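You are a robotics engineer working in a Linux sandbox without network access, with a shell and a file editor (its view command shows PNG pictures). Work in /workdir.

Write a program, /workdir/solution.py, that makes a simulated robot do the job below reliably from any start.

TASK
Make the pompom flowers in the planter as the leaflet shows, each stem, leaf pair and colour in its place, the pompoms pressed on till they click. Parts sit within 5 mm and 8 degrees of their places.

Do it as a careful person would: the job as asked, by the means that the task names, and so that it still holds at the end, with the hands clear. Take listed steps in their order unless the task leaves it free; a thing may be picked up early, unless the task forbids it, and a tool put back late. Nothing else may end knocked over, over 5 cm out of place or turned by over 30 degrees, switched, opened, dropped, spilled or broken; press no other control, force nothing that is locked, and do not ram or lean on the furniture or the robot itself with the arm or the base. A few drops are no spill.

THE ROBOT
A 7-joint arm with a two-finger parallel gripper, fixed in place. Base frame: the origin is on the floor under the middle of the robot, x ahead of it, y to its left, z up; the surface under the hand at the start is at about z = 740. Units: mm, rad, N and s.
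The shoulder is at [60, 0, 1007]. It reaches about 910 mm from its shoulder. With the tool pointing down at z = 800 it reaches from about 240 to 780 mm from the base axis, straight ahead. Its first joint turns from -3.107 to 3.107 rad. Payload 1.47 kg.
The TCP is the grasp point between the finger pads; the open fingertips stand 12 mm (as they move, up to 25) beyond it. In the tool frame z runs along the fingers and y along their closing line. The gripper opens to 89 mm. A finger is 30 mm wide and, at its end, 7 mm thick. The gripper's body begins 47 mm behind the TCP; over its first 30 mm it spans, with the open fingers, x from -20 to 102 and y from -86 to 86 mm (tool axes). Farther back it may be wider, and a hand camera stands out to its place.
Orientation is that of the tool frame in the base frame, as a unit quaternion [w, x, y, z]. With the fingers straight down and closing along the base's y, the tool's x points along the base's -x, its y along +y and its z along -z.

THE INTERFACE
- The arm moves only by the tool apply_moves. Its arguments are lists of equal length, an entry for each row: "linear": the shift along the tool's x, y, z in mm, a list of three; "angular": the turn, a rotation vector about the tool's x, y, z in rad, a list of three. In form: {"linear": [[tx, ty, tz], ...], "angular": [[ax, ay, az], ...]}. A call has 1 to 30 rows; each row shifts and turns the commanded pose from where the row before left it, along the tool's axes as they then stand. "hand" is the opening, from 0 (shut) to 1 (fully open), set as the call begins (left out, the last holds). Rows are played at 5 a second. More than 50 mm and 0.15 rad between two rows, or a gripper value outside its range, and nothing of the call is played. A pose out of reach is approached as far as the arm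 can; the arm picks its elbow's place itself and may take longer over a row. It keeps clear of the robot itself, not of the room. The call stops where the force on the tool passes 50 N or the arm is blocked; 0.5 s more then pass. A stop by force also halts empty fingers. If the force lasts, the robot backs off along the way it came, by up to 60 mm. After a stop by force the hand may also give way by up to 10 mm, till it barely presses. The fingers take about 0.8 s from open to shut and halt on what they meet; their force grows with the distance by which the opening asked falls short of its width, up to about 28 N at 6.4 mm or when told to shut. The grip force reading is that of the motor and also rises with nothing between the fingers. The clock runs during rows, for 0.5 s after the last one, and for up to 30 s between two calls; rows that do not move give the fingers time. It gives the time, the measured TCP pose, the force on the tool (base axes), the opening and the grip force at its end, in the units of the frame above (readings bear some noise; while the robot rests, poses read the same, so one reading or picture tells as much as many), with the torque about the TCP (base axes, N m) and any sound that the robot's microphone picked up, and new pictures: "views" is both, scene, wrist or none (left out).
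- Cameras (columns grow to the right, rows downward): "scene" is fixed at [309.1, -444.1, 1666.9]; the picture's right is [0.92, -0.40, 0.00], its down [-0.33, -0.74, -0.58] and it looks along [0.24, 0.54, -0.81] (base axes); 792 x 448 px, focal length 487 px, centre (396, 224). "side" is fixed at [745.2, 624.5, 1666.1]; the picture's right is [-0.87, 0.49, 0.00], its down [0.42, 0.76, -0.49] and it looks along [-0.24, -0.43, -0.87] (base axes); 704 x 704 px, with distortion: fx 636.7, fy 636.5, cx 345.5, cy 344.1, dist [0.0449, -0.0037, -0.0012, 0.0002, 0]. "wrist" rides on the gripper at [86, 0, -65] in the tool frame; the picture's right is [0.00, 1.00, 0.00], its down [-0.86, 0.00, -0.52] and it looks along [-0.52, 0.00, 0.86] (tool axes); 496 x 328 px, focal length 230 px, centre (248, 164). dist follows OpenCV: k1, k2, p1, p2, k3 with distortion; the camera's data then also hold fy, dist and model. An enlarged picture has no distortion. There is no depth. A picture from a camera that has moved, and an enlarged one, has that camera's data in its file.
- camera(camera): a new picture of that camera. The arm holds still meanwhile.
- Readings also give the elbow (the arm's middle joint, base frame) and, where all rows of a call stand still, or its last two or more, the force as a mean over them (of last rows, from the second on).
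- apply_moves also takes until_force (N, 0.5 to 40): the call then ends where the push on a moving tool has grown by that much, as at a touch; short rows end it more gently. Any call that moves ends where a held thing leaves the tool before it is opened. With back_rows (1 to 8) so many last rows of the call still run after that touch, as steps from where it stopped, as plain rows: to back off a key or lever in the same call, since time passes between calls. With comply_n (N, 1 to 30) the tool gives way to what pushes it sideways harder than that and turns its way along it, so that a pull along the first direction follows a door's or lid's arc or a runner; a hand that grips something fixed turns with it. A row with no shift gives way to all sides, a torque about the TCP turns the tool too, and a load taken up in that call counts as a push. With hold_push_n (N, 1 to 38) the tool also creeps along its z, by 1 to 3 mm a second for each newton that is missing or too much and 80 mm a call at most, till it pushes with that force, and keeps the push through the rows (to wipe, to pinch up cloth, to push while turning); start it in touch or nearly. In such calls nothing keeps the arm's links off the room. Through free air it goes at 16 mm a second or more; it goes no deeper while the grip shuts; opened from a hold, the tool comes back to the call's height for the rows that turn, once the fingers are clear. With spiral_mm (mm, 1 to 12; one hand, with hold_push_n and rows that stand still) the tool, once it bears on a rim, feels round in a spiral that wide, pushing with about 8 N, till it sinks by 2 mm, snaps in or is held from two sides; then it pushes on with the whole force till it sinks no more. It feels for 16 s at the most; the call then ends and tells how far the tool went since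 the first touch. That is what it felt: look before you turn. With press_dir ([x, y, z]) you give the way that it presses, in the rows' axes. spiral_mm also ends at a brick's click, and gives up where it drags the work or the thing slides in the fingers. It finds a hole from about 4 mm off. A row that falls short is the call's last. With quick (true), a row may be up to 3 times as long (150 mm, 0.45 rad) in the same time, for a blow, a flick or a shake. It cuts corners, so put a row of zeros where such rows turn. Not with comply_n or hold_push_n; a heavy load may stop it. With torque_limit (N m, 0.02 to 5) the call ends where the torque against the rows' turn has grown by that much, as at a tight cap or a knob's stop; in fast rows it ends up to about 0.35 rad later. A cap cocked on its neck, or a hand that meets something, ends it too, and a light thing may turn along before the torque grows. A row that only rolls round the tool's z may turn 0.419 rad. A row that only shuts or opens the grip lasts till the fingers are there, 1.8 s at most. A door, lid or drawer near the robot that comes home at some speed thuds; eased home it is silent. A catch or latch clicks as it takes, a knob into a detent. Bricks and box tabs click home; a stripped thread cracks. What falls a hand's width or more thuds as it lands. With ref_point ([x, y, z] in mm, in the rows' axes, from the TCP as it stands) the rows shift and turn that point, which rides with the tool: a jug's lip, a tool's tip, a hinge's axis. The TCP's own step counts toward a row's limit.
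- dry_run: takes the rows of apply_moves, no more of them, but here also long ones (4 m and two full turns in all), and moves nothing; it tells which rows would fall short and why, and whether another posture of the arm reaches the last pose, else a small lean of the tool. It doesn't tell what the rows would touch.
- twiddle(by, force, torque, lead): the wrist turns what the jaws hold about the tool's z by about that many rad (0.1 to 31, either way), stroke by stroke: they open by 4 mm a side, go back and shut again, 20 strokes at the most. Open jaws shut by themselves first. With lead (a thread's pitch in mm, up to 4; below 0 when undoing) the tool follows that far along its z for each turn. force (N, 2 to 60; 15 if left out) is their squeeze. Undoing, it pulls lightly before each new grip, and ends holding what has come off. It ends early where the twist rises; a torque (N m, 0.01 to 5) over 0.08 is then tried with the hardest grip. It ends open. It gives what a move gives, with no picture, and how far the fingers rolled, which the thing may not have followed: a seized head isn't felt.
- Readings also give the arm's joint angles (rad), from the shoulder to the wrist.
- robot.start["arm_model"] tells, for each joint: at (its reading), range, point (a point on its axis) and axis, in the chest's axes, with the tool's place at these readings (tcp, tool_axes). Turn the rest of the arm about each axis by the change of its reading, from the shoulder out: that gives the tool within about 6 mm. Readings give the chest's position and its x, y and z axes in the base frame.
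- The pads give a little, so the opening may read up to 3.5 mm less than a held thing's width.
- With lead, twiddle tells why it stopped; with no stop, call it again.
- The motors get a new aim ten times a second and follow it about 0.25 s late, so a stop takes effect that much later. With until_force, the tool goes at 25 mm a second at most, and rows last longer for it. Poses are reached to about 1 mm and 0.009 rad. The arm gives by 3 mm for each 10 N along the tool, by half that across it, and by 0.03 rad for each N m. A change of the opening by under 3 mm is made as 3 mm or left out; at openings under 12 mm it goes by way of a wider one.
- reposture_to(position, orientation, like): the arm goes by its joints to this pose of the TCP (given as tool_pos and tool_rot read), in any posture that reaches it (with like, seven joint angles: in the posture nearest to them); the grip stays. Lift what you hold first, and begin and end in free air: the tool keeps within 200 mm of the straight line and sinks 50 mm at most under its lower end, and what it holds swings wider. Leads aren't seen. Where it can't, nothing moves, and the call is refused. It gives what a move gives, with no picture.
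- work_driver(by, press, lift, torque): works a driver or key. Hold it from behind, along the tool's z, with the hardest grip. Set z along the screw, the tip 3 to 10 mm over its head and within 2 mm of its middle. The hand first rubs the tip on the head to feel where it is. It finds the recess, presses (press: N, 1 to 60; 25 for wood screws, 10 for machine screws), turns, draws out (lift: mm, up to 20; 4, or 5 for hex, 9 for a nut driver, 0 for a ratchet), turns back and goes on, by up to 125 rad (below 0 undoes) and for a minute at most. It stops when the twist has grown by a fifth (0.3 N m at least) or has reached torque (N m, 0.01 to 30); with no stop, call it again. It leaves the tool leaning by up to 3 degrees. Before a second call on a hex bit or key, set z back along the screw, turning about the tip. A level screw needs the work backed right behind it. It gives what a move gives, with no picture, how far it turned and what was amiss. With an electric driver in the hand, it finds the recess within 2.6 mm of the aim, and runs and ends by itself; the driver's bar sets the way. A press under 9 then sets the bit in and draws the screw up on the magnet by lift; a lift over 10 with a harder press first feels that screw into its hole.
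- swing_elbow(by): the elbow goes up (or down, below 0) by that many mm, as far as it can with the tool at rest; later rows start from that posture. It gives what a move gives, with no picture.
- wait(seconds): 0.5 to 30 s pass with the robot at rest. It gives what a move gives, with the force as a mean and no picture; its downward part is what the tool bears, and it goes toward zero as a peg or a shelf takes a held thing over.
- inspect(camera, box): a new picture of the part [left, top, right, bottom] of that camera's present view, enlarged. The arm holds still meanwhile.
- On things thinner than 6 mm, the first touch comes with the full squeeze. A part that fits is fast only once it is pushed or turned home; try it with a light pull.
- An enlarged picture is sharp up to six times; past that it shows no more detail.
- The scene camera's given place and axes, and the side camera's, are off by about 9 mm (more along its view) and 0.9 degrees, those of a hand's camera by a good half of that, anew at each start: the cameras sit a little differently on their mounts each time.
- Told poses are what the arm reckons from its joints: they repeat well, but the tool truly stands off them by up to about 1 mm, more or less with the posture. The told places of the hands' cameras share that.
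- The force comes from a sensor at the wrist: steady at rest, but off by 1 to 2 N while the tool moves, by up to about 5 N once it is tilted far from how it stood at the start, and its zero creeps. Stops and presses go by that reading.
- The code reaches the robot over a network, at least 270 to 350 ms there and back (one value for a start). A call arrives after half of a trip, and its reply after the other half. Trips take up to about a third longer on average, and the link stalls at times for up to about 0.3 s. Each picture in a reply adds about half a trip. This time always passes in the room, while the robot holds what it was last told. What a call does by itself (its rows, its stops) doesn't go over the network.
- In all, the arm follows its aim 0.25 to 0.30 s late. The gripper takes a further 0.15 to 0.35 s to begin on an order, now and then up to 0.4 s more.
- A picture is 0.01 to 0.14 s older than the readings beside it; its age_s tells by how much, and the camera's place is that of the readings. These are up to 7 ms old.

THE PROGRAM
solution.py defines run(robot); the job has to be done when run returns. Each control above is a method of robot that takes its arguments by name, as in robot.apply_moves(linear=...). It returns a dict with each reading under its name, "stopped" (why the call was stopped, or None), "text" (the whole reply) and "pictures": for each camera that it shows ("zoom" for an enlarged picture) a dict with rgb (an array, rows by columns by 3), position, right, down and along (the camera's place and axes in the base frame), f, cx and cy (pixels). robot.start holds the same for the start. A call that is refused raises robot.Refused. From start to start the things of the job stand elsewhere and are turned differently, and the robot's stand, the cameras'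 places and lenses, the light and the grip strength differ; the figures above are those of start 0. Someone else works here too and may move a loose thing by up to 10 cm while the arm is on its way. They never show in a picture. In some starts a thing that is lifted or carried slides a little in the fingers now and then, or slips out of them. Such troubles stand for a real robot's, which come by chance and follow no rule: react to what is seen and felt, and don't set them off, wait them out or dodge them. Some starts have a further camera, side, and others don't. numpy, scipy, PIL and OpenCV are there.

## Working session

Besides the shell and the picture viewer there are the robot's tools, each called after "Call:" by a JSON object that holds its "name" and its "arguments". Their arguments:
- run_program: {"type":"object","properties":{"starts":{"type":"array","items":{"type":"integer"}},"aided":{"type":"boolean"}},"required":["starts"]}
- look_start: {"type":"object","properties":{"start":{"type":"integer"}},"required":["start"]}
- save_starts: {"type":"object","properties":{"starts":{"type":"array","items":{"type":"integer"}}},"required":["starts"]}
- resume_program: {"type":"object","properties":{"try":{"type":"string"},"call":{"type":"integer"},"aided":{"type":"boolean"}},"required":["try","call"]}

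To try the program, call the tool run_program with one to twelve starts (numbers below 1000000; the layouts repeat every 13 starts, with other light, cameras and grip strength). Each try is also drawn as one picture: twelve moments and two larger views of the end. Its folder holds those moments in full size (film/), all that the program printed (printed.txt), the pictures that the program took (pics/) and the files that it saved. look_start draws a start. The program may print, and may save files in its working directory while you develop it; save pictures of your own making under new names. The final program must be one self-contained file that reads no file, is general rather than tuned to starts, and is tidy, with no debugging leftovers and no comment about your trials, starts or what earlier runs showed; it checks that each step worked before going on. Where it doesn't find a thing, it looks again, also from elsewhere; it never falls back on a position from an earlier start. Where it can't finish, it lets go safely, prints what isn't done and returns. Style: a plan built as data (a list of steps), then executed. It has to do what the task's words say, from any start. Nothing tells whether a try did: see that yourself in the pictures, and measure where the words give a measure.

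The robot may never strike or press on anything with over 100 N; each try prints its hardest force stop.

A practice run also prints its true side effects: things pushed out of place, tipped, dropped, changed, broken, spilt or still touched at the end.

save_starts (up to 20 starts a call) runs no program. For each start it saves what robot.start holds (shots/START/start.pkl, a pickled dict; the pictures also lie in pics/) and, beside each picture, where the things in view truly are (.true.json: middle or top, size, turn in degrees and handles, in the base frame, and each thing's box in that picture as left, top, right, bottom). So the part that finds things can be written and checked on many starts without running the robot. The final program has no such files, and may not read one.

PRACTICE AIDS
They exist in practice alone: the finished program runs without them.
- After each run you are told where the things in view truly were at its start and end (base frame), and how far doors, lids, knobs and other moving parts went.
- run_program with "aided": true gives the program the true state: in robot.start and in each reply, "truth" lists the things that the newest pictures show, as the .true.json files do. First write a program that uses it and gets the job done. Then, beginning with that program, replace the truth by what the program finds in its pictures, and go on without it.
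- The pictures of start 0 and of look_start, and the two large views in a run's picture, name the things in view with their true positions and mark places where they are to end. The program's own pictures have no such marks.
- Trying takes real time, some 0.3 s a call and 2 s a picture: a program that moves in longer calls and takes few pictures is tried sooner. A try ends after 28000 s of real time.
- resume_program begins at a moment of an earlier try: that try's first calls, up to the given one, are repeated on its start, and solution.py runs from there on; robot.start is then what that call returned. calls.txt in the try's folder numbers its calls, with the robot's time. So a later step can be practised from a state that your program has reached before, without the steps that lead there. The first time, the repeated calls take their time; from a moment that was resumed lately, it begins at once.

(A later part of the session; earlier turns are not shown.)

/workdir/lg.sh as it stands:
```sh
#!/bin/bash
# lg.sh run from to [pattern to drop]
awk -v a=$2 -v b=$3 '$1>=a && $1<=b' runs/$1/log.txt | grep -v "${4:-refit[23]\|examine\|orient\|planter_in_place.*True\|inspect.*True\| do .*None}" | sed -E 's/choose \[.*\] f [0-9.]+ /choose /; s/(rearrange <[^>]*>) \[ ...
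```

View /workdir/runs/023_start115/film.png

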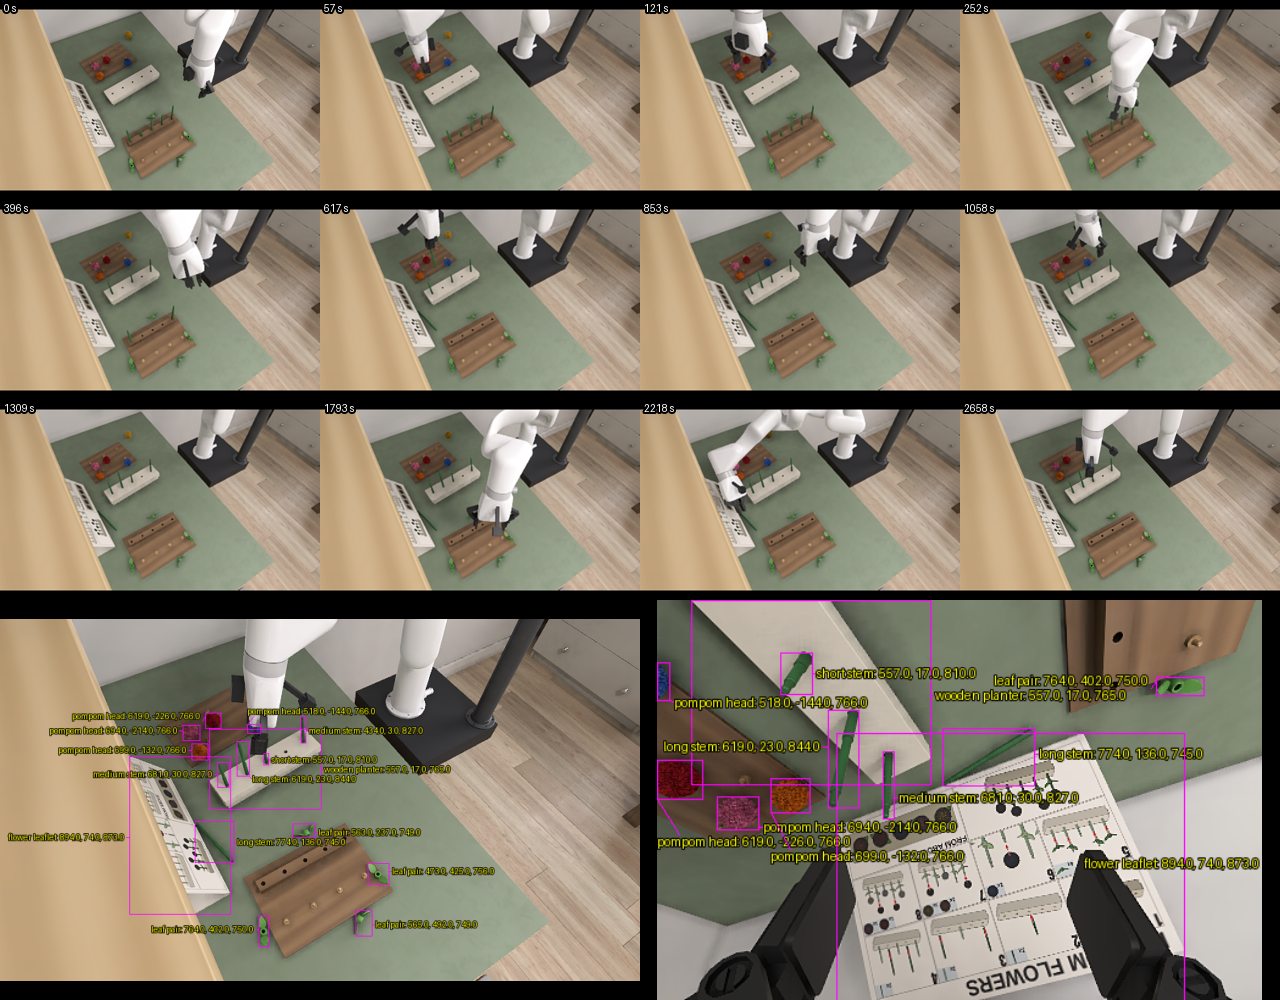

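```bash
cd /workdir; D='refit\|planter_in_place.*True\|inspect\|examine\|free\|check_row\|survey\|orient\|choose -> None'; W=200 ./lg.sh 023_start105 495 512 "$D" | tail -4; W=200 ./lg.sh 023_start106 495 511 "$D"| tail -4; W=200 ./lg.sh 023_start109 250 265 "$D"| tail -4; W=200 ./lg.sh 023_start111 305 318 "$D"| tail -4;  W=200 ./lg.sh 023_start113 285 300 "$D"| tail -5; echo; W=170 ./lg.sh 023_start110 720 1010 "$D\|take\|rearrange\|lay_down\|touch" ; echo;  W=170 ./lg.sh 023_start112 440 1250 "$D\|take\|rearrange\|lay_down\|touch\|aim\|lower\|press" | grep -v "^ [0-9 ]*!"
```

```text
 495 1112 == advance yellow pompom@-2 
 511 1166 locate yellow pompom RAISED Refused('row 1 steps farther than a row can; nothing moved')
 511 1166 PRINT yellow pompom at hole 1: row 1 steps farther than a row can; nothing moved
 498 1177 press yellow pompom@-2 -> None (from 489)
 498 1177 == advance orange pompom@2 
 510 1214 locate orange pompom RAISED Trouble('no clear way')
 510 1214 PRINT orange pompom at hole 5: no clear way
 264 596 ! [609. 401.5 822.1] F [0.2, 0.5, 0.3] op 56.0 stopped in row 11: the held thing left the tool; the commanded pose is now the measured one
 264 596 take <leaf pair [610. 400.9 756.4] tilt 0.0 yaw -135 err[-4. 12.9 -2.6] tilt 34 dyaw -2.8> <grip w67 o84 cost 1.4 at [ 0. 0. 26.8] axis [ 0. 0. -100.]> RAISED Trouble("the leaf pair doesn't c
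 264 596 rearrange <leaf pair [610. 400.9 756.4] tilt 0.0 yaw -135 err[-4. 12.9 -2.6] tilt 34 dyaw -2.8> RAISED Trouble("the leaf pair doesn't come up: stopped in row 11: the held thing left the tool;
 264 596 PRINT leaf pair at hole 1: the leaf pair doesn't come up: stopped in row 11: the held thing left the tool; the commanded pose is now the measured one
 306 673 choose -> <grip w17 o34 cost 0.7 at [-7. -0. 27.] axis [ 0. -0. -100.]> (from 306)
 317 698 ! [550. 357.6 806.9] F [0.1, -0.4, -0.9] op 0.0 stopped in row 8: the held thing left the tool; the commanded pose is now the measured one
 317 698 take <leaf pair [542.7 359.1 756.4] tilt 0.0 yaw -10 err[-3.3 1.1 0.4] tilt 0 dyaw 0.1> <grip w17 o34 cost 0.7 at [-7. -0. 27.] axis [ 0. -0. -100.]> RAISED Trouble("the leaf pair doesn't com
 317 698 PRINT leaf pair at hole 5: the leaf pair doesn't come up: stopped in row 8: the held thing left the tool; the commanded pose is now the measured one
 289 635 choose -> None (from 289)
 289 635 choose -> <grip w67 o84 cost 4.2 at [-0.2 -0. 31.1] axis [-50. -0. -87.]> (from 289)
 299 661 take <leaf pair [288.8 377. 748.5] tilt 90.5 yaw 48 err[-22.2 11. -0.5] tilt 91 dyaw 61.9> <grip w67 o84 cost 4.2 at [-0.2 -0. 31.1] axis [-50. -0. -87.]> RAISED Trouble('the fingers missed t
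 299 661 rearrange <leaf pair [288.8 377. 748.5] tilt 90.5 yaw 48 err[-22.2 11. -0.5] tilt 91 dyaw 61.9> RAISED Trouble('the fingers missed the leaf pair')
 299 661 PRINT leaf pair at hole 5: the fingers missed the leaf pair

 725 1816 ! [459.3 -49.8 940.2] F [-0.5, 0.4, 1.6] op 0.0 touch: snap
 727 1819 press orange pompom@2 -> None (from 718)
 733 1834 == advance pink pompom@-1 
 739 1853 locate pink pompom -> <pink pompom [708.6 -94.8 760.4] tilt 119.9 err[ 0.6 -0.8 -0.6] tilt 120> (from 733)
 739 1853 choose -> None (from 739)
 739 1853 choose -> <grip w40 o58 cost 0.6 at [-19.3 0. 5.6] axis [97. 0. 26.]> (from 739)
 753 1894 ! [ 638.8 -219.3 847.2] F [-0.8, 0.8, -0.2] op 0.0 stopped in row 5: the held thing left the tool; the commanded pose is now the measured one heard: thud
 753 1894 PRINT pink pompom at hole 2: stopped on the way: stopped in row 5: the held thing left the tool; the commanded pose is now the measured one
 785 1973 == advance pink pompom@-1 
 791 1985 locate pink pompom -> <pink pompom [ 503.1 -261.8 766.4] tilt 118.9 err[ 1.1 0.2 -0.6] tilt 120> (from 785)
 791 1985 choose -> None (from 791)
 791 1985 choose -> <grip w40 o58 cost 2.3 at [-19.3 0. 20. ] axis [ 97. 0. -26.]> (from 791)
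 806 2034 ! [ 347. -413.4 769.9] F [-1.1, 0.5, 0.8] op 41.3 touch
 829 2116 locate pink pompom -> <pink pompom [ 342.5 -417. 760. ] tilt 59.0 err[-0.5 0. -0. ] tilt 0> (from 809, cpu 1.2)
 829 2116 choose -> None (from 829)
 829 2116 choose -> <grip w40 o58 cost 1.2 at [-10. 0. 28.2] axis [ 50. 0. -87.]> (from 829)
 844 2164 ! [ 332.8 -414.5 770.8] F [-1.3, 0.8, 1.2] op 41.3 touch
 864 2230 locate pink pompom -> <pink pompom [ 335.8 -419.3 760.1] tilt 57.4 err[-0.2 0.7 -0.9] tilt 59> (from 847, cpu 1.2)
 864 2230 choose -> None (from 864)
 864 2230 choose -> <grip w40 o58 cost 0.7 at [10. -0. 28.2] axis [-50. -0. -87.]> (from 864)
 879 2271 ! [ 332.1 -423.9 770.8] F [-0.8, -0.1, 1.0] op 41.6 touch
 901 2361 locate pink pompom -> <pink pompom [ 333.9 -423.3 759.7] tilt 59.0 err[-0.1 -0.3 -0.3] tilt 0> (from 882, cpu 1.5)
 901 2361 choose -> None (from 901)
 901 2361 choose -> <grip w40 o58 cost 0.7 at [-14.2 0. 25. ] axis [ 71. 0. -71.]> (from 901)
 920 2417 ! [ 338.9 -414.9 769.8] F [-1.0, 0.5, 1.8] op 41.3 touch
 936 2467 locate pink pompom -> <pink pompom [ 337.8 -416.7 759.9] tilt 60.9 err[ 0.8 0.3 -1.1] tilt 59> (from 923, cpu 1.0)
 936 2467 choose -> None (from 936)
 936 2467 choose -> <grip w40 o58 cost 0.7 at [-14.2 0. 25. ] axis [ 71. 0. -71.]> (from 936)
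 952 2515 ! [ 338.8 -414.4 768.9] F [-1.5, 0.2, 1.5] op 41.6 touch
 955 2520 PRINT pink pompom at hole 2: the pink pompom can't be stood up
 986 2596 == advance pink pompom@-1 
1008 2687 locate pink pompom -> <pink pompom [ 338.6 -417.9 759.8] tilt 0.0 err[ 0.6 0.1 -0.2] tilt 0> (from 986, cpu 1.6)
1008 2687 choose -> <grip w40 o58 cost 0.7 at [ 0. -0. 26.8] axis [ -0. -0. -100.]> (from 1008)

 453 1092 == advance blue pompom@0 
 468 1121 == advance yellow pompom@-2 
 501 1203 locate yellow pompom -> <yellow pompom [730.5 -72.2 760.6] tilt 147.2 err[ 0.5 0.8 -0.4] tilt 147> (from 468, cpu 5.8)
 501 1203 choose -> None (from 501)
 501 1203 choose -> <grip w40 o58 cost 0.8 at [-14.1 0. -3.3] axis [71. 0. 71.]> (from 501)
 537 1341 locate yellow pompom -> <yellow pompom [329.6 395.4 760.1] tilt 90.6 err[ 0.6 0.4 -0.9] tilt 90> (from 521, cpu 1.3)
 537 1341 choose -> None (from 537)
 537 1341 choose -> <grip w40 o58 cost 1.3 at [-17.3 0. 20.8] axis [ 87. 0. -50.]> (from 537)
 575 1465 locate yellow pompom -> <yellow pompom [323.6 397.4 759.7] tilt 0.0 err[ 0.6 0.4 -0.3] tilt 0> (from 556, cpu 1.2)
 575 1465 choose -> <grip w40 o58 cost 0.7 at [-0. 0. 26.8] axis [ 0. 0. -100.]> (from 575)
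 600 1516 == advance yellow pompom@-2 
 609 1532 == advance orange pompom@2 
 627 1592 locate orange pompom -> <orange pompom [ 556.2 -462.3 760.1] tilt 59.0 err[ 1.2 0.7 -0.9] tilt 59> (from 609, cpu 1.4)
 627 1592 choose -> None (from 627)
 627 1592 choose -> <grip w40 o58 cost 0.9 at [10. -0. 28.2] axis [-50. -0. -87.]> (from 627)
 663 1733 locate orange pompom -> <orange pompom [ 301.4 -440.4 760.2] tilt 59.0 err[ 0.4 0.6 -0.8] tilt 33> (from 646, cpu 1.6)
 663 1733 choose -> None (from 663)
 663 1733 choose -> <grip w40 o58 cost 0.8 at [10. -0. 28.2] axis [-50. -0. -87.]> (from 663)
 695 1841 locate orange pompom -> <orange pompom [ 306.5 -448.4 760.2] tilt 40.7 err[ 1.5 0.6 -0.8] tilt 33> (from 682, cpu 1.1)
 695 1841 choose -> None (from 695)
 695 1841 choose -> <grip w40 o58 cost 0.5 at [-10. 0. 28.2] axis [ 50. 0. -87.]> (from 695)
 735 1993 locate orange pompom -> <orange pompom [ 302. -446.6 760.2] tilt 59.0 err[1. 0.4 0.2] tilt 0> (from 715, cpu 1.2)
 735 1993 choose -> None (from 735)
 735 1993 choose -> <grip w40 o58 cost 1.2 at [-10. 0. 28.2] axis [ 50. 0. -87.]> (from 735)
 769 2109 locate orange pompom -> <orange pompom [ 300.7 -445.1 760. ] tilt 61.4 err[ 0.7 0.9 -1. ] tilt 59> (from 753, cpu 1.2)
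 769 2109 choose -> None (from 769)
 769 2109 choose -> <grip w40 o58 cost 0.5 at [14.2 -0. 25. ] axis [-71. 0. -71.]> (from 769)
 787 2155 PRINT orange pompom at hole 5: the orange pompom can't be stood up
 817 2230 == advance leaf pair@-2 turn -4.4
 838 2269 == advance orange pompom@2 
 857 2352 locate orange pompom -> <orange pompom [ 304.1 -444.4 759.8] tilt 59.0 err[ 1.1 0.6 -0.2] tilt 0> (from 838, cpu 1.4)
 857 2352 choose -> None (from 857)
 857 2352 choose -> <grip w40 o58 cost 0.8 at [-14.2 0. 25. ] axis [ 71. 0. -71.]> (from 857)
 892 2468 locate orange pompom -> <orange pompom [ 283. -390.7 760. ] tilt 62.6 err[ 1. 0.3 -1. ] tilt 59> (from 876, cpu 1.5)
 892 2468 choose -> None (from 892)
 892 2468 choose -> <grip w40 o58 cost 0.7 at [-14.2 0. 25. ] axis [ 71. 0. -71.]> (from 892)
 933 2615 locate orange pompom -> <orange pompom [ 286.2 -392. 759.7] tilt 0.0 err[ 1.2 -0. -0.3] tilt 0> (from 911, cpu 1.6)
 933 2615 choose -> <grip w40 o58 cost 0.7 at [ 0. -0. 26.8] axis [ -0. -0. -100.]> (from 933)
 959 2670 == advance orange pompom@2 
 974 2700 == advance pink pompom@-1 
 993 2772 locate pink pompom -> <pink pompom [ 604.3 -270. 765.8] tilt 0.0 err[ 1.3 1. -0.2] tilt 0> (from 974, cpu 1.2)
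 993 2772 choose -> <grip w40 o58 cost 0.7 at [ 0. 0. 26.8] axis [ 0. -0. -100.]> (from 993)
1014 2820 ! [518.2 121.3 935.5] F [1.7, -0.4, 0.1] op 40.8 touch
1018 2826 == advance pink pompom@-1 
1025 2838 ! [518.7 121.7 972.8] F [1.5, -0.4, 11.1] op 0.0 heard: snap
1027 2842 == advance red pompom@1 
1033 2853 locate red pompom -> <red pompom [ 375.1 -347.6 760.6] tilt 89.7 err[ 1.1 1.4 -0.4] tilt 90> (from 1027)
1033 2853 choose -> None (from 1033)
1033 2853 choose -> <grip w40 o58 cost 1.1 at [-17.3 0. 20.8] axis [ 87. 0. -50.]> (from 1033)
1047 2900 ! [ 327.7 -395.5 766.7] F [2.6, -1.0, -0.6] op 40.5 touch
1069 2999 locate red pompom -> <red pompom [ 333.9 -392.3 759.3] tilt 59.0 err[ 0.9 0.7 -0.7] tilt 0> (from 1050, cpu 1.6)
1069 2999 choose -> None (from 1069)
1069 2999 choose -> <grip w40 o58 cost 0.7 at [-14.2 0. 25. ] axis [ 71. 0. -71.]> (from 1069)
1085 3048 ! [ 339.1 -383.5 768.4] F [1.6, -1.2, -0.7] op 40.5 touch
1102 3099 locate red pompom -> <red pompom [ 338.8 -386.5 760.1] tilt 62.8 err[ 0.8 0.5 -0.9] tilt 59> (from 1088)
1102 3099 choose -> None (from 1102)
1102 3099 choose -> <grip w40 o58 cost 0.7 at [-14.2 0. 25. ] axis [ 71. 0. -71.]> (from 1102)
1118 3144 ! [ 338.7 -384. 768.3] F [1.8, -0.8, -0.8] op 40.8 touch
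1141 3222 locate red pompom -> <red pompom [ 336.6 -387.8 759.5] tilt 59.0 err[ 0.6 0.2 -0.5] tilt 0> (from 1121, cpu 1.2)
1141 3222 choose -> None (from 1141)
1141 3222 choose -> <grip w40 o58 cost 0.7 at [-14.2 0. 25. ] axis [ 71. 0. -71.]> (from 1141)
1157 3270 ! [ 339.7 -383.3 768.4] F [1.9, -1.0, -1.0] op 40.5 touch
1174 3337 locate red pompom -> <red pompom [ 338.1 -385.7 760.3] tilt 62.7 err[ 1.1 0.3 -0.7] tilt 59> (from 1160, cpu 1.1)
1174 3337 choose -> None (from 1174)
1174 3337 choose -> <grip w40 o58 cost 0.7 at [-14.2 0. 25. ] axis [ 71. 0. -71.]> (from 1174)
1190 3393 ! [ 338.6 -384.3 768.7] F [1.4, -1.4, -0.9] op 40.5 touch
1193 3398 PRINT red pompom at hole 4: the red pompom can't be stood up
1223 3475 == advance red pompom@1 
1247 3582 locate red pompom -> <red pompom [ 336.3 -387.7 759.4] tilt 0.0 err[ 1.3 0.3 -0.6] tilt 0> (from 1223, cpu 2.0)
1247 3582 choose -> <grip w40 o58 cost 0.7 at [ 0. -0. 26.8] axis [ -0. -0. -100.]> (from 1247)
```

```bash
cd /workdir && wc -l src/*.py && cat mk.sh && cat dev_log.py && cat src/p1_geometry.py src/p2_arm.py
```

```text
   262 src/p1_geometry.py
   328 src/p2_arm.py
   241 src/p3_kit.py
   101 src/p4_fitting.py
   337 src/p5_finding.py
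   337 src/p6_scene.py
   169 src/p7_planning.py
   141 src/p8_hand.py
   249 src/p9_build.py
  2165 total
#!/bin/bash
# mk.sh [dev files]: builds solution.py
cd /workdir; cat src/p*.py "$@" > solution.py; python -c "import solution" && python -m pyflakes solution.py 2>/dev/null | head


# ================= development logging (not part of the solution)
import pickle as _pk, time as _tm, traceback as _tb, functools as _ft, builtins as _bi
np.set_printoptions(precision=1, suppress=True, linewidth=200)
class _L:
    out = None; n = 0; truth = []; t = 0; pics = 0; views = {}
def _say(*a):
    if _L.out: _bi.print('%4d %5.0f' % (_L.n, _L.t), *a, file=_L.out, flush=True)
def print(*a):
    _say('PRINT', *a); _bi.print(_L.n, *a); _L.said = getattr(_L, 'said', 0) + 1
    if _L.said > 7 or _L.n > 2200: raise RuntimeError('dev abort')
def _tr(r):
    t = r.get('truth')
    if t is None: return
    t = t['things'] if isinstance(t, dict) else t
    if t: _L.truth = t
class _Proxy:
    def __init__(self, robot, record=True):
        self._r = robot; self.start = robot.start; self.Refused = robot.Refused; _tr(robot.start)
        self._f = _L.rec = open('rec.pkl', 'wb') if record else None
        self._dump('start', {}, robot.start)
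    def _dump(self, name, kw, r):
        if not self._f: return
        r = dict(r); r['pictures'] = {k: {**p, 'rgb': None} for k, p in (r.get('pictures') or {}).items()}
        _pk.dump((name, kw, r), self._f); self._f.flush()
    def __getattr__(self, name):
        def call(**kw):
            r = getattr(self._r, name)(**kw); _L.n += 1; _L.t = r.get('t', _L.t); _tr(r); self._dump(name, kw, r)
            _L.pics += bool(r.get('pictures'))
            heard = [l for l in r['text'].splitlines() if l.startswith('heard')]
            if r.get('stopped') or heard:
                _say('   !', np.array(r['tool_pos']), 'F', r['wrist_force'], 'op', r['opening'], (r['stopped'] or '')[:110], *heard)
            return r
        return call
def _true(part, k=None):
    name = 'pompom head' if part.kind in POMPOMS else part.kind.name
    c = [t for t in _L.truth if t['name'] == name]
    if not c: return ''
    t = min(c, key=lambda t: norm(part.centre - t['centre']))
    s = ' err%s tilt %s' % (part.centre - t['centre'], t['tilt'])
    return s + (' dyaw %.1f' % (wrap(azimuth(part.pose[:3, 0]) - t['yaw'] * DEG, np.pi) / DEG) if part.kind is LEAF else '')
def _d(x):
    if isinstance(x, Thing): return '<%s %s tilt %.1f%s%s>' % (x.kind.name, x.centre, x.tilt / DEG, ' yaw %.0f' % (azimuth(x.pose[:3, 0]) / DEG) if x.kind not in POMPOMS + STEMS else '', _true(x))
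    if isinstance(x, Grip): return '<grip w%.0f o%.0f cost %.1f at %s axis %s>' % (x.width, x.opening, x.cost, x.hold[:3, 3], np.round(x.hold[:3, 2] * 100))
    if isinstance(x, Kind): return x.name
    if isinstance(x, View): return 'V%d' % getattr(x, 'n', 0)
    if isinstance(x, Fit): return '<fit %.2f>' % x.share
    if isinstance(x, (list, tuple)): return '[' + ' '.join(_d(y) for y in x[:16]) + ']'
    if isinstance(x, np.ndarray): return str(x[:3, 3]) if x.shape == (4, 4) else str(x) if x.size < 5 else 'array%s' % (x.shape,)
    if isinstance(x, float): return '%.2f' % x
    if type(x).__name__ == 'Step': return '%s@%d' % (x.kind.name, x.hole)
    if callable(x): return 'f'
    return str(x)[:60]
def _trace(cls, names):
    for name in names.split():
        if not hasattr(cls, name): continue
        def wrap_(f, name=name):
            @_ft.wraps(f)
            def g(self, *a, **k):
                t0 = _tm.process_time(); n0 = _L.n
                try: r = f(self, *a, **k)
                except Exception as e:
                    _say(name, *map(_d, a), 'RAISED', repr(e)[:150]); raise
                _say(name, *map(_d, a), '->', _d(r), '(from %d, cpu %.1f)' % (n0, _tm.process_time() - t0)); return r
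            return g
        setattr(cls, name, wrap_(getattr(cls, name)))
_view_of = Eye.view_of
def _vo(self, picture):
    v = _view_of(self, picture); v.n = _L.n
    if _L.rec: _pk.dump(('view', dict(n=_L.n, told=v.told, f=v.f, centre=v.centre, pose=v.pose, tool=self.arm.pose, opening=self.arm.opening, load=self.arm.load), None), _L.rec); _L.rec.flush()
    return v
Eye.view_of = _vo
_refit = Finder.refit
def _rf(self, part, views, reach, trust, **o):
    f = _refit(self, part, views, reach, trust, **o)
    if (len(views) == 1 or part.kind is LEAF) and trust[0] != 4:
        new = Thing(part.kind, f.pose)
        _say('    refit%d' % len(views), 'share %.2f len %.0f' % (f.share, f.length), 'q %.2f' % f.quality, 'moved', new.centre - part.centre, 'turned', rotvec(f.pose[:3, :3] @ part.pose[:3, :3].T) / DEG, _d(new))
    return f
Finder.refit = _rf
import io as _io, base64 as _b64, zlib as _zl
_OBJ = [*STEMS, LEAF, *POMPOMS, PLANTER, LEAFLET, *BOARDS, *PLAN]
_CLS = dict(Thing=Thing, Solid=Solid, Palette=Palette)
class _Pk(_pk.Pickler):
    def persistent_id(self, o):
        for k, c in _CLS.items():
            if o is c: return k
        return next((i for i, x in enumerate(_OBJ) if x is o), None)
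class _Up(_pk.Unpickler):
    def persistent_load(self, i): return _CLS[i] if isinstance(i, str) else _OBJ[i]
def _save(b):
    if not _L.rec or b.hand.kind: return
    f = _io.BytesIO(); _Pk(f).dump((b.scene.__dict__, b.eye.correction, b.finder.palette, b.finder.surveys, b.clicked))
    _pk.dump(('state', dict(n=_L.n, data=_b64.b85encode(_zl.compress(f.getvalue()))), None), _L.rec); _L.rec.flush()
_STATE = None
_init = Builder.__init__
def _bi2(self, robot):
    _init(self, robot); _L.builder = self
    if _STATE:
        d, self.eye.correction, self.finder.palette, self.finder.surveys, self.clicked = _Up(_io.BytesIO(_zl.decompress(_b64.b85decode(_STATE)))).load()
        self.scene.__dict__.update(d); self.arm.square_up = lambda T: None
        work = self.work_through
        self.work_through = lambda steps: all(map(self.done, steps)) and len(steps) < len(PLAN) or work(steps)
Builder.__init__ = _bi2
_adv = Builder.advance
def _ad(self, step):
    _save(self); _say('== advance', _d(step), 'turn %.1f' % (self.yaw_error(step) / DEG) if step.kind is LEAF and step in self.scene.planted else ''); return _adv(self, step)
Builder.advance = _ad
_loc = Finder.locate
def _lo(self, kind):
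    _save(_L.builder); return _loc(self, kind)
Finder.locate = _lo
_trace(Finder, 'survey calibrate examine locate orient inspect check_row find_planter_again planter_in_place')
_trace(Planner, 'choose')
if 'Hand' in globals():
    _trace(Hand, 'take lay_down rearrange free')
    _gauge = Hand.gauge
    def _ga(self, view):
        felt = self.felt; _gauge(self, view)
        if self.felt is not felt: _say('SLID', (self.felt - felt)[:3, 3], _d(self.load))
    Hand.gauge = _ga
    _trace(Builder, 'lower press aim')
_run = run
def run(robot, record=True):
    _L.out = open('log.txt', 'w'); t0 = _tm.time()
    try: _run(_Proxy(robot, record))
    except Exception:
        _say(_tb.format_exc()); _bi.print(_tb.format_exc()[-300:] if 'dev abort' not in _tb.format_exc() else 'dev abort')
        if not record: raise
    _save(_L.builder); _bi.print('turns', sum(_L.builder.turns.values()), 'calls', _L.n, 'pics', _L.pics, 'sim %.0f real %.0f cpu %.0f' % (_L.t, _tm.time() - t0, _tm.process_time()))
"""Builds the pompom flowers of the leaflet in the planter.

Everything is found with the hand camera, which is first calibrated on the planter's holes.
Units are mm, rad and N; poses are 4 x 4 matrices in the base frame unless said otherwise.
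"""
from collections import Counter
from dataclasses import dataclass, replace
from functools import cache, cached_property
from itertools import accumulate, combinations, product

import cv2
import numpy as np
from scipy import ndimage
from scipy.optimize import least_squares
from scipy.spatial.transform import Rotation

# ---------------------------------------------------------------- geometry

X, Y, UP = np.eye(3)
DEG = np.pi / 180


def unit(v):
    v = np.asarray(v, float)
    return v / np.linalg.norm(v, axis=-1, keepdims=True)


def norm(v):
    return np.linalg.norm(v, axis=-1)


def turn(rotvec):
    return Rotation.from_rotvec(rotvec).as_matrix()


def rotvec(R):
    return Rotation.from_matrix(R).as_rotvec()


def angle_between(a, b):
    return np.arccos(np.clip(np.sum(unit(a) * unit(b), axis=-1), -1, 1))


def wrap(angle, period=2 * np.pi):
    return (angle + period / 2) % period - period / 2


def heading(angle):
    angle = np.asarray(angle, float)
    return np.stack([np.cos(angle), np.sin(angle), 0 * angle], axis=-1)


def azimuth(v):
    v = np.asarray(v, float)
    return np.arctan2(v[..., 1], v[..., 0])


def pose(R=np.eye(3), p=(0, 0, 0)):
    R, p = np.asarray(R, float), np.asarray(p, float)
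    T = np.zeros(np.broadcast_shapes(R.shape[:-2], p.shape[:-1]) + (4, 4))
    T[..., :3, :3], T[..., :3, 3], T[..., 3, 3] = R, p, 1
    return T


def inv(T):
    return np.linalg.inv(T)


def apply(T, points):
    """Points (n x 3, or one) carried by one pose or by each of several."""
    points = np.asarray(points, float)
    if points.ndim == 1:
        return T[..., :3, :3] @ points + T[..., :3, 3]
    return points @ np.swapaxes(T[..., :3, :3], -1, -2) + T[..., None, :3, 3]


def shifted(T, by):
    T = T.copy()
    T[..., :3, 3] += by
    return T


def nudged(T, step):
    """T shifted by step[:3] and turned about its own origin by step[3:], both in outer axes."""
    return pose(turn(step[3:6]) @ T[:3, :3], T[:3, 3] + step[:3])


def swing(a, b):
    """The least turn that takes direction a to direction b."""
    axis = np.cross(unit(a), unit(b))
    if norm(axis) < 1e-9:
        axis = np.cross(a, X if abs(unit(a)[0]) < 0.9 else Y)
    return turn(unit(axis) * angle_between(a, b))


def axes_along(z):
    """Axes for a round part that points along z, with x level."""
    x = unit(np.cross(z, UP)) if abs(z[2]) < 0.99999 else X
    return np.array([x, np.cross(z, x), z]).T


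def between(A, B, count):
    """count poses on the straight way from A (left out) to B."""
    s = np.arange(1, count + 1)[:, None] / count
    R = A[:3, :3] @ turn(s * rotvec(A[:3, :3].T @ B[:3, :3]))
    return pose(R, A[:3, 3] + s * (B[:3, 3] - A[:3, 3]))


def hand_down(spin, lean=(0, 0, 0)):
    """Tool axes with the fingers down and the camera's side towards azimuth spin, then leant."""
    return turn(lean) @ turn(np.multiply.outer(spin, UP)) @ np.diag([1.0, -1.0, -1.0])


class Trouble(Exception):
    """An attempt went wrong; the text says how."""


# ---------------------------------------------------------------- the arm's kinematics

class Kinematics:
    """Forward and inverse kinematics, for many postures at once."""

    def __init__(self, start):
        model = start["arm_model"]
        self.at = np.array(model["at"])
        self.points = np.array(model["point"]) + start["chest position"]
        self.axes = unit(model["axis"])
        axes = Rotation.from_matrix(np.array(model["tool_axes"]).T).as_matrix()
        self.tool = pose(axes, np.add(model["tcp"], start["chest position"]))
        self.shoulder = self.points[0]
        # Postures are kept off the joints' ends, the stretched elbow and the overturned wrist.
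        self.low = np.array([-2.4, -1.7, -1.6, 0.52, -2.0, -0.3, -2.8])
        self.high = np.array([2.4, 1.75, 1.6, 2.85, 2.0, 2.75, 2.8])

    def forward(self, q):
        """Tool poses, and each joint's point and axis."""
        q = np.atleast_2d(q)
        T = pose(p=np.zeros((len(q), 3)))
        points, axes = [], []
        for j in range(7):
            points.append(apply(T, self.points[j]))
            axes.append(T[:, :3, :3] @ self.axes[j])
            R = turn(np.outer(q[:, j] - self.at[j], self.axes[j]))
            T = T @ pose(R, self.points[j] - R @ self.points[j])
        return T @ self.tool, np.stack(points, 1), np.stack(axes, 1)

    def inverse(self, targets, seed=None):
        """Elbow-up postures for the target poses, and which of them are good."""
        targets = targets.reshape(-1, 4, 4)
        if seed is None:
            bearing = azimuth(apply(targets, [0, 0, -200]) - self.shoulder)
            q = np.tile([0, 0.3, 0, 1.6, 0, 1.25, 0.0], (len(targets), 1))
            upright = targets[:, :3, 0] - targets[:, :3, 2] * (
                targets[:, 2, 0] / (targets[:, 2, 2] - 1.001))[:, None]
            q[:, 0], q[:, 6] = bearing, wrap(bearing - azimuth(upright))
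        else:
            q = np.broadcast_to(seed, (len(targets), 7)).copy()
        for _ in range(22):
            T, points, axes = self.forward(q)
            miss = np.hstack([(targets[:, :3, 3] - T[:, :3, 3]) / 300,
                              rotvec(targets[:, :3, :3] @ np.swapaxes(T[:, :3, :3], 1, 2))])
            J = np.concatenate([np.cross(axes, T[:, None, :3, 3] - points) / 300, axes], 2)
            J_t, J = J, np.swapaxes(J, 1, 2)
            rest = np.zeros_like(q)
            rest[:, 2] = -0.3 * q[:, 2]
            rhs = miss[..., None] - J @ rest[..., None]
            step = (J_t @ np.linalg.solve(J @ J_t + 1e-3 * np.eye(6), rhs))[..., 0] + rest
            q += step / np.maximum(1, np.abs(step).max(1, keepdims=True) / 0.4)
            q[:, 3] = np.maximum(q[:, 3], 0.45)
        if seed is None:
            q[:, 6] = wrap(q[:, 6])
        return q, (norm(miss) < 0.004) & self.allowed(q)

    def allowed(self, q):
        return np.all((q > self.low) & (q < self.high), axis=-1)

    def balls(self, q):
        """Centres and radii of balls that cover the wrist and the forearm."""
        _, points, axes = self.forward(q)
        elbow, wrist, flange = points[:, 3], points[:, 5], points[:, 6]
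        knuckle = flange - 90 * axes[:, 6]
        centres = [flange - 40 * axes[:, 6], knuckle, wrist, (wrist + knuckle) / 2]
        centres += [wrist + s * (elbow - wrist) for s in (0.2, 0.4, 0.6, 0.8, 1.0)]
        return np.stack(centres, 1), np.array([50, 60, 80, 80, 75, 75, 80, 90, 100.0])


# ---------------------------------------------------------------- shapes, for keeping clear

FULL_OPEN = 89.0


def fingertip(opening):
    """How far the fingertips stand beyond the TCP at an opening."""
    return np.sqrt(55.0 ** 2 - (35.5 - (FULL_OPEN - opening) / 2) ** 2) - 30.0


def grid(xs, ys, zs, radius):
    return np.stack(np.meshgrid(xs, ys, zs, [radius]), -1).reshape(-1, 4)


def finger_balls(opening):
    """Balls (x, y, z, radius; tool frame) over both fingers."""
    y, tip = opening / 2, fingertip(opening)
    across = np.linspace(-14.5, 14.5, 7)
    one = np.vstack([grid(across, [y + 1, y + 6], [tip - 1], 1),
                     grid(across, [y + 3.5], tip - np.array([6, 12, 19, 26, 33]), 3.5),
                     grid([-5, 5], [y + 8], tip - np.array([12, 20, 28, 36]), 4.5)])
    return np.vstack([one, one * [1, -1, 1, 1]])


def body_balls(opening):
    """Balls over the fingers' links, the gripper's body and the camera, with some room to spare."""
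< truncated lines 358-450 >
...3, 3]) / step, norm(rotvec(gap[:3, :3])) / 0.13, 1))
        return self.play(between(self.pose, target, int(rows)), **options)

    def shift(self, by, step=30.0, **options):
        return self.line(shifted(self.pose, by), step, **options)

    def jaws(self, opening):
        """Drives the fingers to an opening and gives the one they come to."""
        self.note(self.robot.apply_moves(hand=float(np.clip(opening / FULL_OPEN, 0, 1)), **STILL))
        for _ in range(4):
            before = self.opening
            self.note(self.robot.apply_moves(**STILL))
            if abs(self.opening - before) < 0.3:
                break
        return self.opening

    def gaps(self, poses, postures, opening=None, solids=None, enough=60.0):
        """The room left round hand, load and forearm at each pose."""
        solids = self.obstacles() if solids is None else solids
        balls = np.vstack([hand_balls(self.opening if opening is None else opening), self.load])
        return np.minimum(clearance(poses, balls, solids, enough), self.forearm_gaps(postures, solids))

    def forearm_gaps(self, postures, solids):
        centres, radii = self.kinematics.balls(postures)
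        return np.min([(solid.distance(centres) - radii).min(1) for solid in solids], axis=0)

    def lowest(self, poses):
        """The height of the lowest point of hand and load at each pose."""
        balls = np.vstack([hand_balls(self.opening), self.load])
        return (apply(poses, balls[:, :3])[..., 2] - balls[:, 3]).min(-1)

    def climb(self, T, q, height, retreat):
        """Poses and postures from T straight up to that height, then by retreat towards the open middle
        of the table. Where the arm doesn't reach that, it draws in."""
        poses, postures = [T], [q]
        inward = -unit((T[:3, 3] - self.kinematics.shoulder) * [1, 1, 0])
        for way in (max(0.0, height - T[2, 3]) * UP, retreat * unit((MIDDLE - T[:3, 3]) * [1, 1, 0])):
            if norm(way) > 3:
                ends = np.array([shifted(poses[-1], way + pull * inward) for pull in (0, 30, 60, 100, 150, 220, -60, -120)])
                found, good = self.kinematics.inverse(ends, postures[-1])
                if good.any():
                    rows = int(norm((ends[good.argmax()] - poses[-1])[:3, 3]) / 30) + 1
                    poses += list(between(poses[-1], ends[good.argmax()], rows))
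                    postures += list(np.linspace(postures[-1], found[good.argmax()], rows + 1)[1:])
        return np.array(poses), np.array(postures)

    def crossing(self, a, b):
        """Poses and postures, a row apart, between two postures on the straight way in joint space."""
        probe = self.kinematics.forward(np.linspace(a, b, 13))[0]
        steps = inv(probe[:-1]) @ probe[1:]
        rows = 12 * max(norm(steps[:, :3, 3]).max() / 40, norm(rotvec(steps[:, :3, :3])).max() / 0.125)
        postures = np.linspace(a, b, int(rows) + 3)[1:-1]
        return self.kinematics.forward(postures)[0], postures

    def way_to(self, target):
        """Poses that lead to the target with room to spare: over everything, unless the target is near.
        A load is carried no higher than need be, so that it can't fall far."""
        goal, good = self.kinematics.inverse(target)
        if not good[0]:
            raise Trouble("a pose is out of reach")
        here, goal = self.kinematics.inverse(self.pose, self.joints)[0][0], goal[0]
        ends = np.array([self.pose, target])
        room = self.gaps(ends, np.array([here, goal]))
        high = SKY + (ends[:, 2, 3] - self.lowest(ends)).max()
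        near = norm((target - self.pose)[:2, 3]) < 60 and np.abs(goal - here)[6] < 0.8
        best = (-np.inf, None)
        low = [high - 135, high - 90, high - 45] if len(self.load) else []
        heights = [ends[:, 2, 3].max()] * int(near) + low + [high, high + 50, high + 100, high - 50]
        for retreat, height in product((0, 130), heights):
            up, down = self.climb(self.pose, here, height, retreat), self.climb(target, goal, height, retreat)
            legs = zip(up, self.crossing(up[1][-1], down[1][-1]), down)
            path, postures = (np.concatenate([first[1:], middle, last[::-1]]) for first, middle, last in legs)
            way = np.cumsum(norm(np.diff(path[:, :3, 3], axis=0, prepend=self.pose[None, :3, 3])))
            wanted = np.minimum(40, np.minimum(room[0] + 0.1 * way, room[1] + 0.1 * (way[-1] - way)) - 4)
            gaps = self.gaps(path, postures)
            spare = (gaps - wanted).min() - 100 * (gaps.min() < min(room.min() - 4, 6))
            best = max(best, (spare, path), key=lambda b: b[0])
            if spare >= 0:
                break
        if best[0] < -60:
            raise Trouble("no clear way")
        return np.concatenate([best[1], [target] * 2])

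    def raise_elbow(self):
        """Left to itself the elbow drifts aside, towards the things in the room."""
        upright = self.kinematics.inverse(self.pose)[0][0]
        elbows = self.kinematics.forward([self.joints, upright])[1][:, 3]
        if norm(elbows[0] - elbows[1]) > 70 and elbows[0, 2] < elbows[1, 2] - 8:
            self.note(self.robot.swing_elbow(by=float(elbows[1, 2] - elbows[0, 2])))

    def travel(self, target):
        """Takes the tool to a pose in free air. Coming down among things, it feels its way."""
        path = self.way_to(target)
        rising = np.cumprod(np.diff(path[:, 2, 3], prepend=self.pose[2, 3]) > 15) > 0
        free = np.flatnonzero(np.r_[True, rising | (self.lowest(path) > SKY - 25)])[-1]
        for part, options in ((path[:free], {}), (path[free:], {"until_force": 12})):
            if len(part):
                self.raise_elbow()
                if stopped := self.play(part, **options)["stopped"]:
                    raise Trouble("stopped on the way: " + stopped)
        if norm(self.pose[:3, 3] - target[:3, 3]) > 12:
            raise Trouble("fell short of a pose")

    def ease(self, point, target):
        """Brings a point of the tool frame down to 2 mm over the target. The arm ignores corrections
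        under a millimetre, so these ride on short steps down."""
        for height, gain in ((8, 1.0), (5, 0.6), (2, 0.5)):
            miss = target + height * UP - apply(self.pose, point)
            if stopped := self.shift(miss * [gain, gain, 1], 5, until_force=6)["stopped"]:
                return stopped
        return None

    def square_up(self, target):
        """Changes to the elbow-up posture at a pose high over the table."""
        x, y, z, w = Rotation.from_matrix(target[:3, :3]).as_quat()
        like = self.kinematics.inverse(target)[0][0]
        self.note(self.robot.reposture_to(position=target[:3, 3].tolist(), orientation=[w, x, y, z],
                                          like=like.tolist()))


# ---------------------------------------------------------------- pictures

def sample(image, pixels):
    """The image's values at the pixels, interpolated."""
    flat = np.asarray(pixels, np.float32).reshape(-1, 2)
    rows = np.resize(flat, (len(flat) // 1024 + 1, min(max(len(flat), 1), 1024), 2))
    values = cv2.remap(image, rows, None, cv2.INTER_LINEAR, borderMode=cv2.BORDER_REPLICATE)
    return values.reshape(-1, *image.shape[2:])[:len(flat)].reshape(np.shape(pixels)[:-1] + image.shape[2:])


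def carried(T, balls):
    return np.hstack([apply(T, balls[:, :3]), balls[:, 3:]])


@dataclass
class View:
    """A picture with its camera. The camera's frame is right, down, along."""
    rgb: np.ndarray
    told: np.ndarray
    f: float
    centre: np.ndarray
    pose: np.ndarray
    blind: np.ndarray = None    # where the hand and its load hide the table

    @classmethod
    def of(cls, picture, correction=np.eye(4)):
        axes = np.array([picture["right"], picture["down"], picture["along"]]).T
        told = pose(Rotation.from_matrix(axes).as_matrix(), picture["position"])
        centre = np.array([picture["cx"], picture["cy"]]) - 0.5
        return cls(np.asarray(picture["rgb"]), told, picture["f"], centre, told @ correction)

    @cached_property
    def smooth(self):
        return cv2.GaussianBlur(self.rgb.astype(np.float32), (0, 0), 0.8)

    @property
    def place(self):
        return self.pose[:3, 3]

    @property
    def size(self):
        return np.array(self.rgb.shape[1::-1])

    def project(self, points):
        local = (np.asarray(points, float) - self.place) @ self.pose[:3, :3]
        return self.centre + self.f * local[..., :2] / np.maximum(local[..., 2:], 1.0)

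    def scale(self, point):
        """Pixels per mm at a point."""
        return self.f / ((np.asarray(point) - self.place) @ self.pose[:3, 2])

    def ray(self, pixels):
        flat = (np.asarray(pixels, float) - self.centre) / self.f
        return unit(np.concatenate([flat, np.ones_like(flat[..., :1])], -1) @ self.pose[:3, :3].T)

    def at_height(self, pixels, z):
        rays = self.ray(pixels)
        return self.place + rays * (z - self.place[2]) / np.minimum(rays[..., 2:], -1e-3)

    def shows(self, points, border=0.0):
        pixels = self.project(points)
        inside = np.all((pixels >= border) & (pixels <= self.size - 1 - border), axis=-1)
        return inside if self.blind is None else inside & (sample(self.blind, pixels) < 0.5)

    def hidden(self, points, solids):
        """Which of the points lie in or behind one of the solids."""
        towards = unit(self.place - points)
        way = points + np.multiply.outer([0, 12, 28, 50, 80, 120], towards)
        return np.any([np.zeros(way.shape[1:-1], bool)] + [solid.distance(way).min(0) < 0 for solid in solids], 0)

    def blot(self, balls):
        """A mask of the balls (base frame) as this picture would show them."""
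        mask = np.zeros(self.rgb.shape[:2], np.float32)
        balls = balls[(balls[:, :3] - self.place) @ self.pose[:3, 2] > 30]
        for pixel, radius in zip(self.project(balls[:, :3]), balls[:, 3] * self.scale(balls[:, :3])):
            cv2.circle(mask, tuple(int(round(v)) for v in pixel), int(radius + 1), 1, -1)
        return mask

    def without(self, things, margin):
        """This view, blind also where it would show the things."""
        balls = [carried(thing.pose, thing.kind.balls + [0, 0, 0, margin]) for thing in things]
        return replace(self, blind=np.maximum(self.blind, self.blot(np.vstack([NO_LOAD] + balls))))


def from_above(azimuths, elevations):
    """Directions that rise by each of the elevations towards each of the azimuths."""
    return np.vstack([heading(np.atleast_1d(azimuths)) * np.cos(e) + UP * np.sin(e) for e in np.atleast_1d(elevations)])


class Eye:
    """The hand camera: where to take it for a look, and its enlarged pictures."""

    def __init__(self, arm):
        self.arm = arm
        self.correction = np.eye(4)
        self.lens = View.of(arm.robot.camera(camera="wrist")["pictures"]["wrist"])
        self.told_mount = inv(arm.pose) @ self.lens.told

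    @property
    def mount(self):
        """The camera's pose in the tool frame."""
        return self.told_mount @ self.correction

    def in_the_way(self):
        return np.vstack([balls_in_view(self.arm.opening), self.arm.load])

    def view_of(self, picture):
        view = View.of(picture, self.correction)
        view.blind = view.blot(carried(self.arm.pose, self.in_the_way() + [0, 0, 0, 2]))
        return view

    def picture(self):
        return self.view_of(self.arm.robot.camera(camera="wrist")["pictures"]["wrist"])

    def close_up(self, points, border):
        """An enlarged picture that shows the points with border mm round them."""
        points, lens = np.atleast_2d(points), replace(self.lens, pose=self.arm.pose @ self.mount)
        pixels, spare = lens.project(points) + 0.5, border * lens.scale(points)[:, None]
        low, high = np.clip([(pixels - spare).min(0), (pixels + spare).max(0)], 0, lens.size)
        size = lens.size * np.clip(((high - low) / lens.size).max(), 1 / 6, 1)
        corner = np.clip((low + high - size) / 2, 0, lens.size - size)
        box = np.r_[corner, corner + size].round().astype(int).tolist()
        return self.view_of(self.arm.robot.inspect(camera="wrist", box=box)["pictures"]["zoom"])

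    def sees(self, points, radius, balls):
        """Which of the points are in the picture and clear of the balls (all in the tool frame)."""
        seen = apply(inv(self.mount), points)
        size = radius / norm(seen)
        flat = seen[:, :2] / np.maximum(seen[:, 2:], 1.0)
        balls = carried(inv(self.mount), balls)
        apart = np.arccos(np.clip(unit(seen) @ unit(balls[:, :3]).T, -1, 1)) - balls[:, 3] / norm(balls[:, :3])
        inside = np.all(np.abs(flat) < self.lens.centre / self.lens.f - 1.25 * size[:, None], 1)
        return inside & (apart.min(1) > size + 0.03)

    def viewpoint(self, point, radius, places, blockers=(), solids=None, axes=None):
        """The tool pose nearest at hand that puts the camera at one of the places, with a free view
        of the ball at point, room to the solids and, if given, one of those axes. None if there is none."""
        arm, mount = self.arm, self.mount
        ways = np.linspace(point + radius * unit(places - point), places, 40)
        room = np.linspace(min(0.7 * radius, 20), 2, 40)[:, None]
        places = places[np.all([np.ones(len(places))] + [(s.distance(ways) > room).all(0) for s in blockers], 0)]
        if axes is None:
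            outward = np.cross(unit((point - arm.kinematics.shoulder) * [1, 1, 0]), UP)
            across = np.cross(UP, outward)
            leans = [0 * UP, 0.3 * outward, 0.6 * outward, -0.4 * outward, 0.45 * across, -0.45 * across]
            axes = np.concatenate([hand_down(np.arange(0, 360, 20) * DEG, lean) for lean in leans])
        tools = pose(axes[None], places[:, None] - axes @ mount[:3, 3]).reshape(-1, 4, 4)
        tools = tools[self.sees(apply(inv(tools), point), radius, self.in_the_way())]
        if not len(tools):
            return None
        postures, good = arm.kinematics.inverse(tools)
        askew = angle_between((tools @ mount)[:, :3, 2], point - (tools @ mount)[:, :3, 3])
        cost = np.abs(postures - arm.joints) @ [2, 2, 1, 1, 1, 1, 0.6] + 1.5 * askew
        order = np.flatnonzero(good)[np.argsort(cost[good])]
        for batch in np.array_split(order, len(order) // 25 + 1):
            if len(batch) and (roomy := arm.gaps(tools[batch], postures[batch], solids=solids) > 22).any():
                return tools[batch[roomy.argmax()]]
        return None

    def look(self, point, radius, places, **options):
        """Goes and takes an enlarged picture of the ball at point; None if it can't be seen so."""
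        target = self.viewpoint(point, radius, places, **options)
        if target is None:
            return None
        self.arm.travel(target)
        return self.close_up(point, radius)
```

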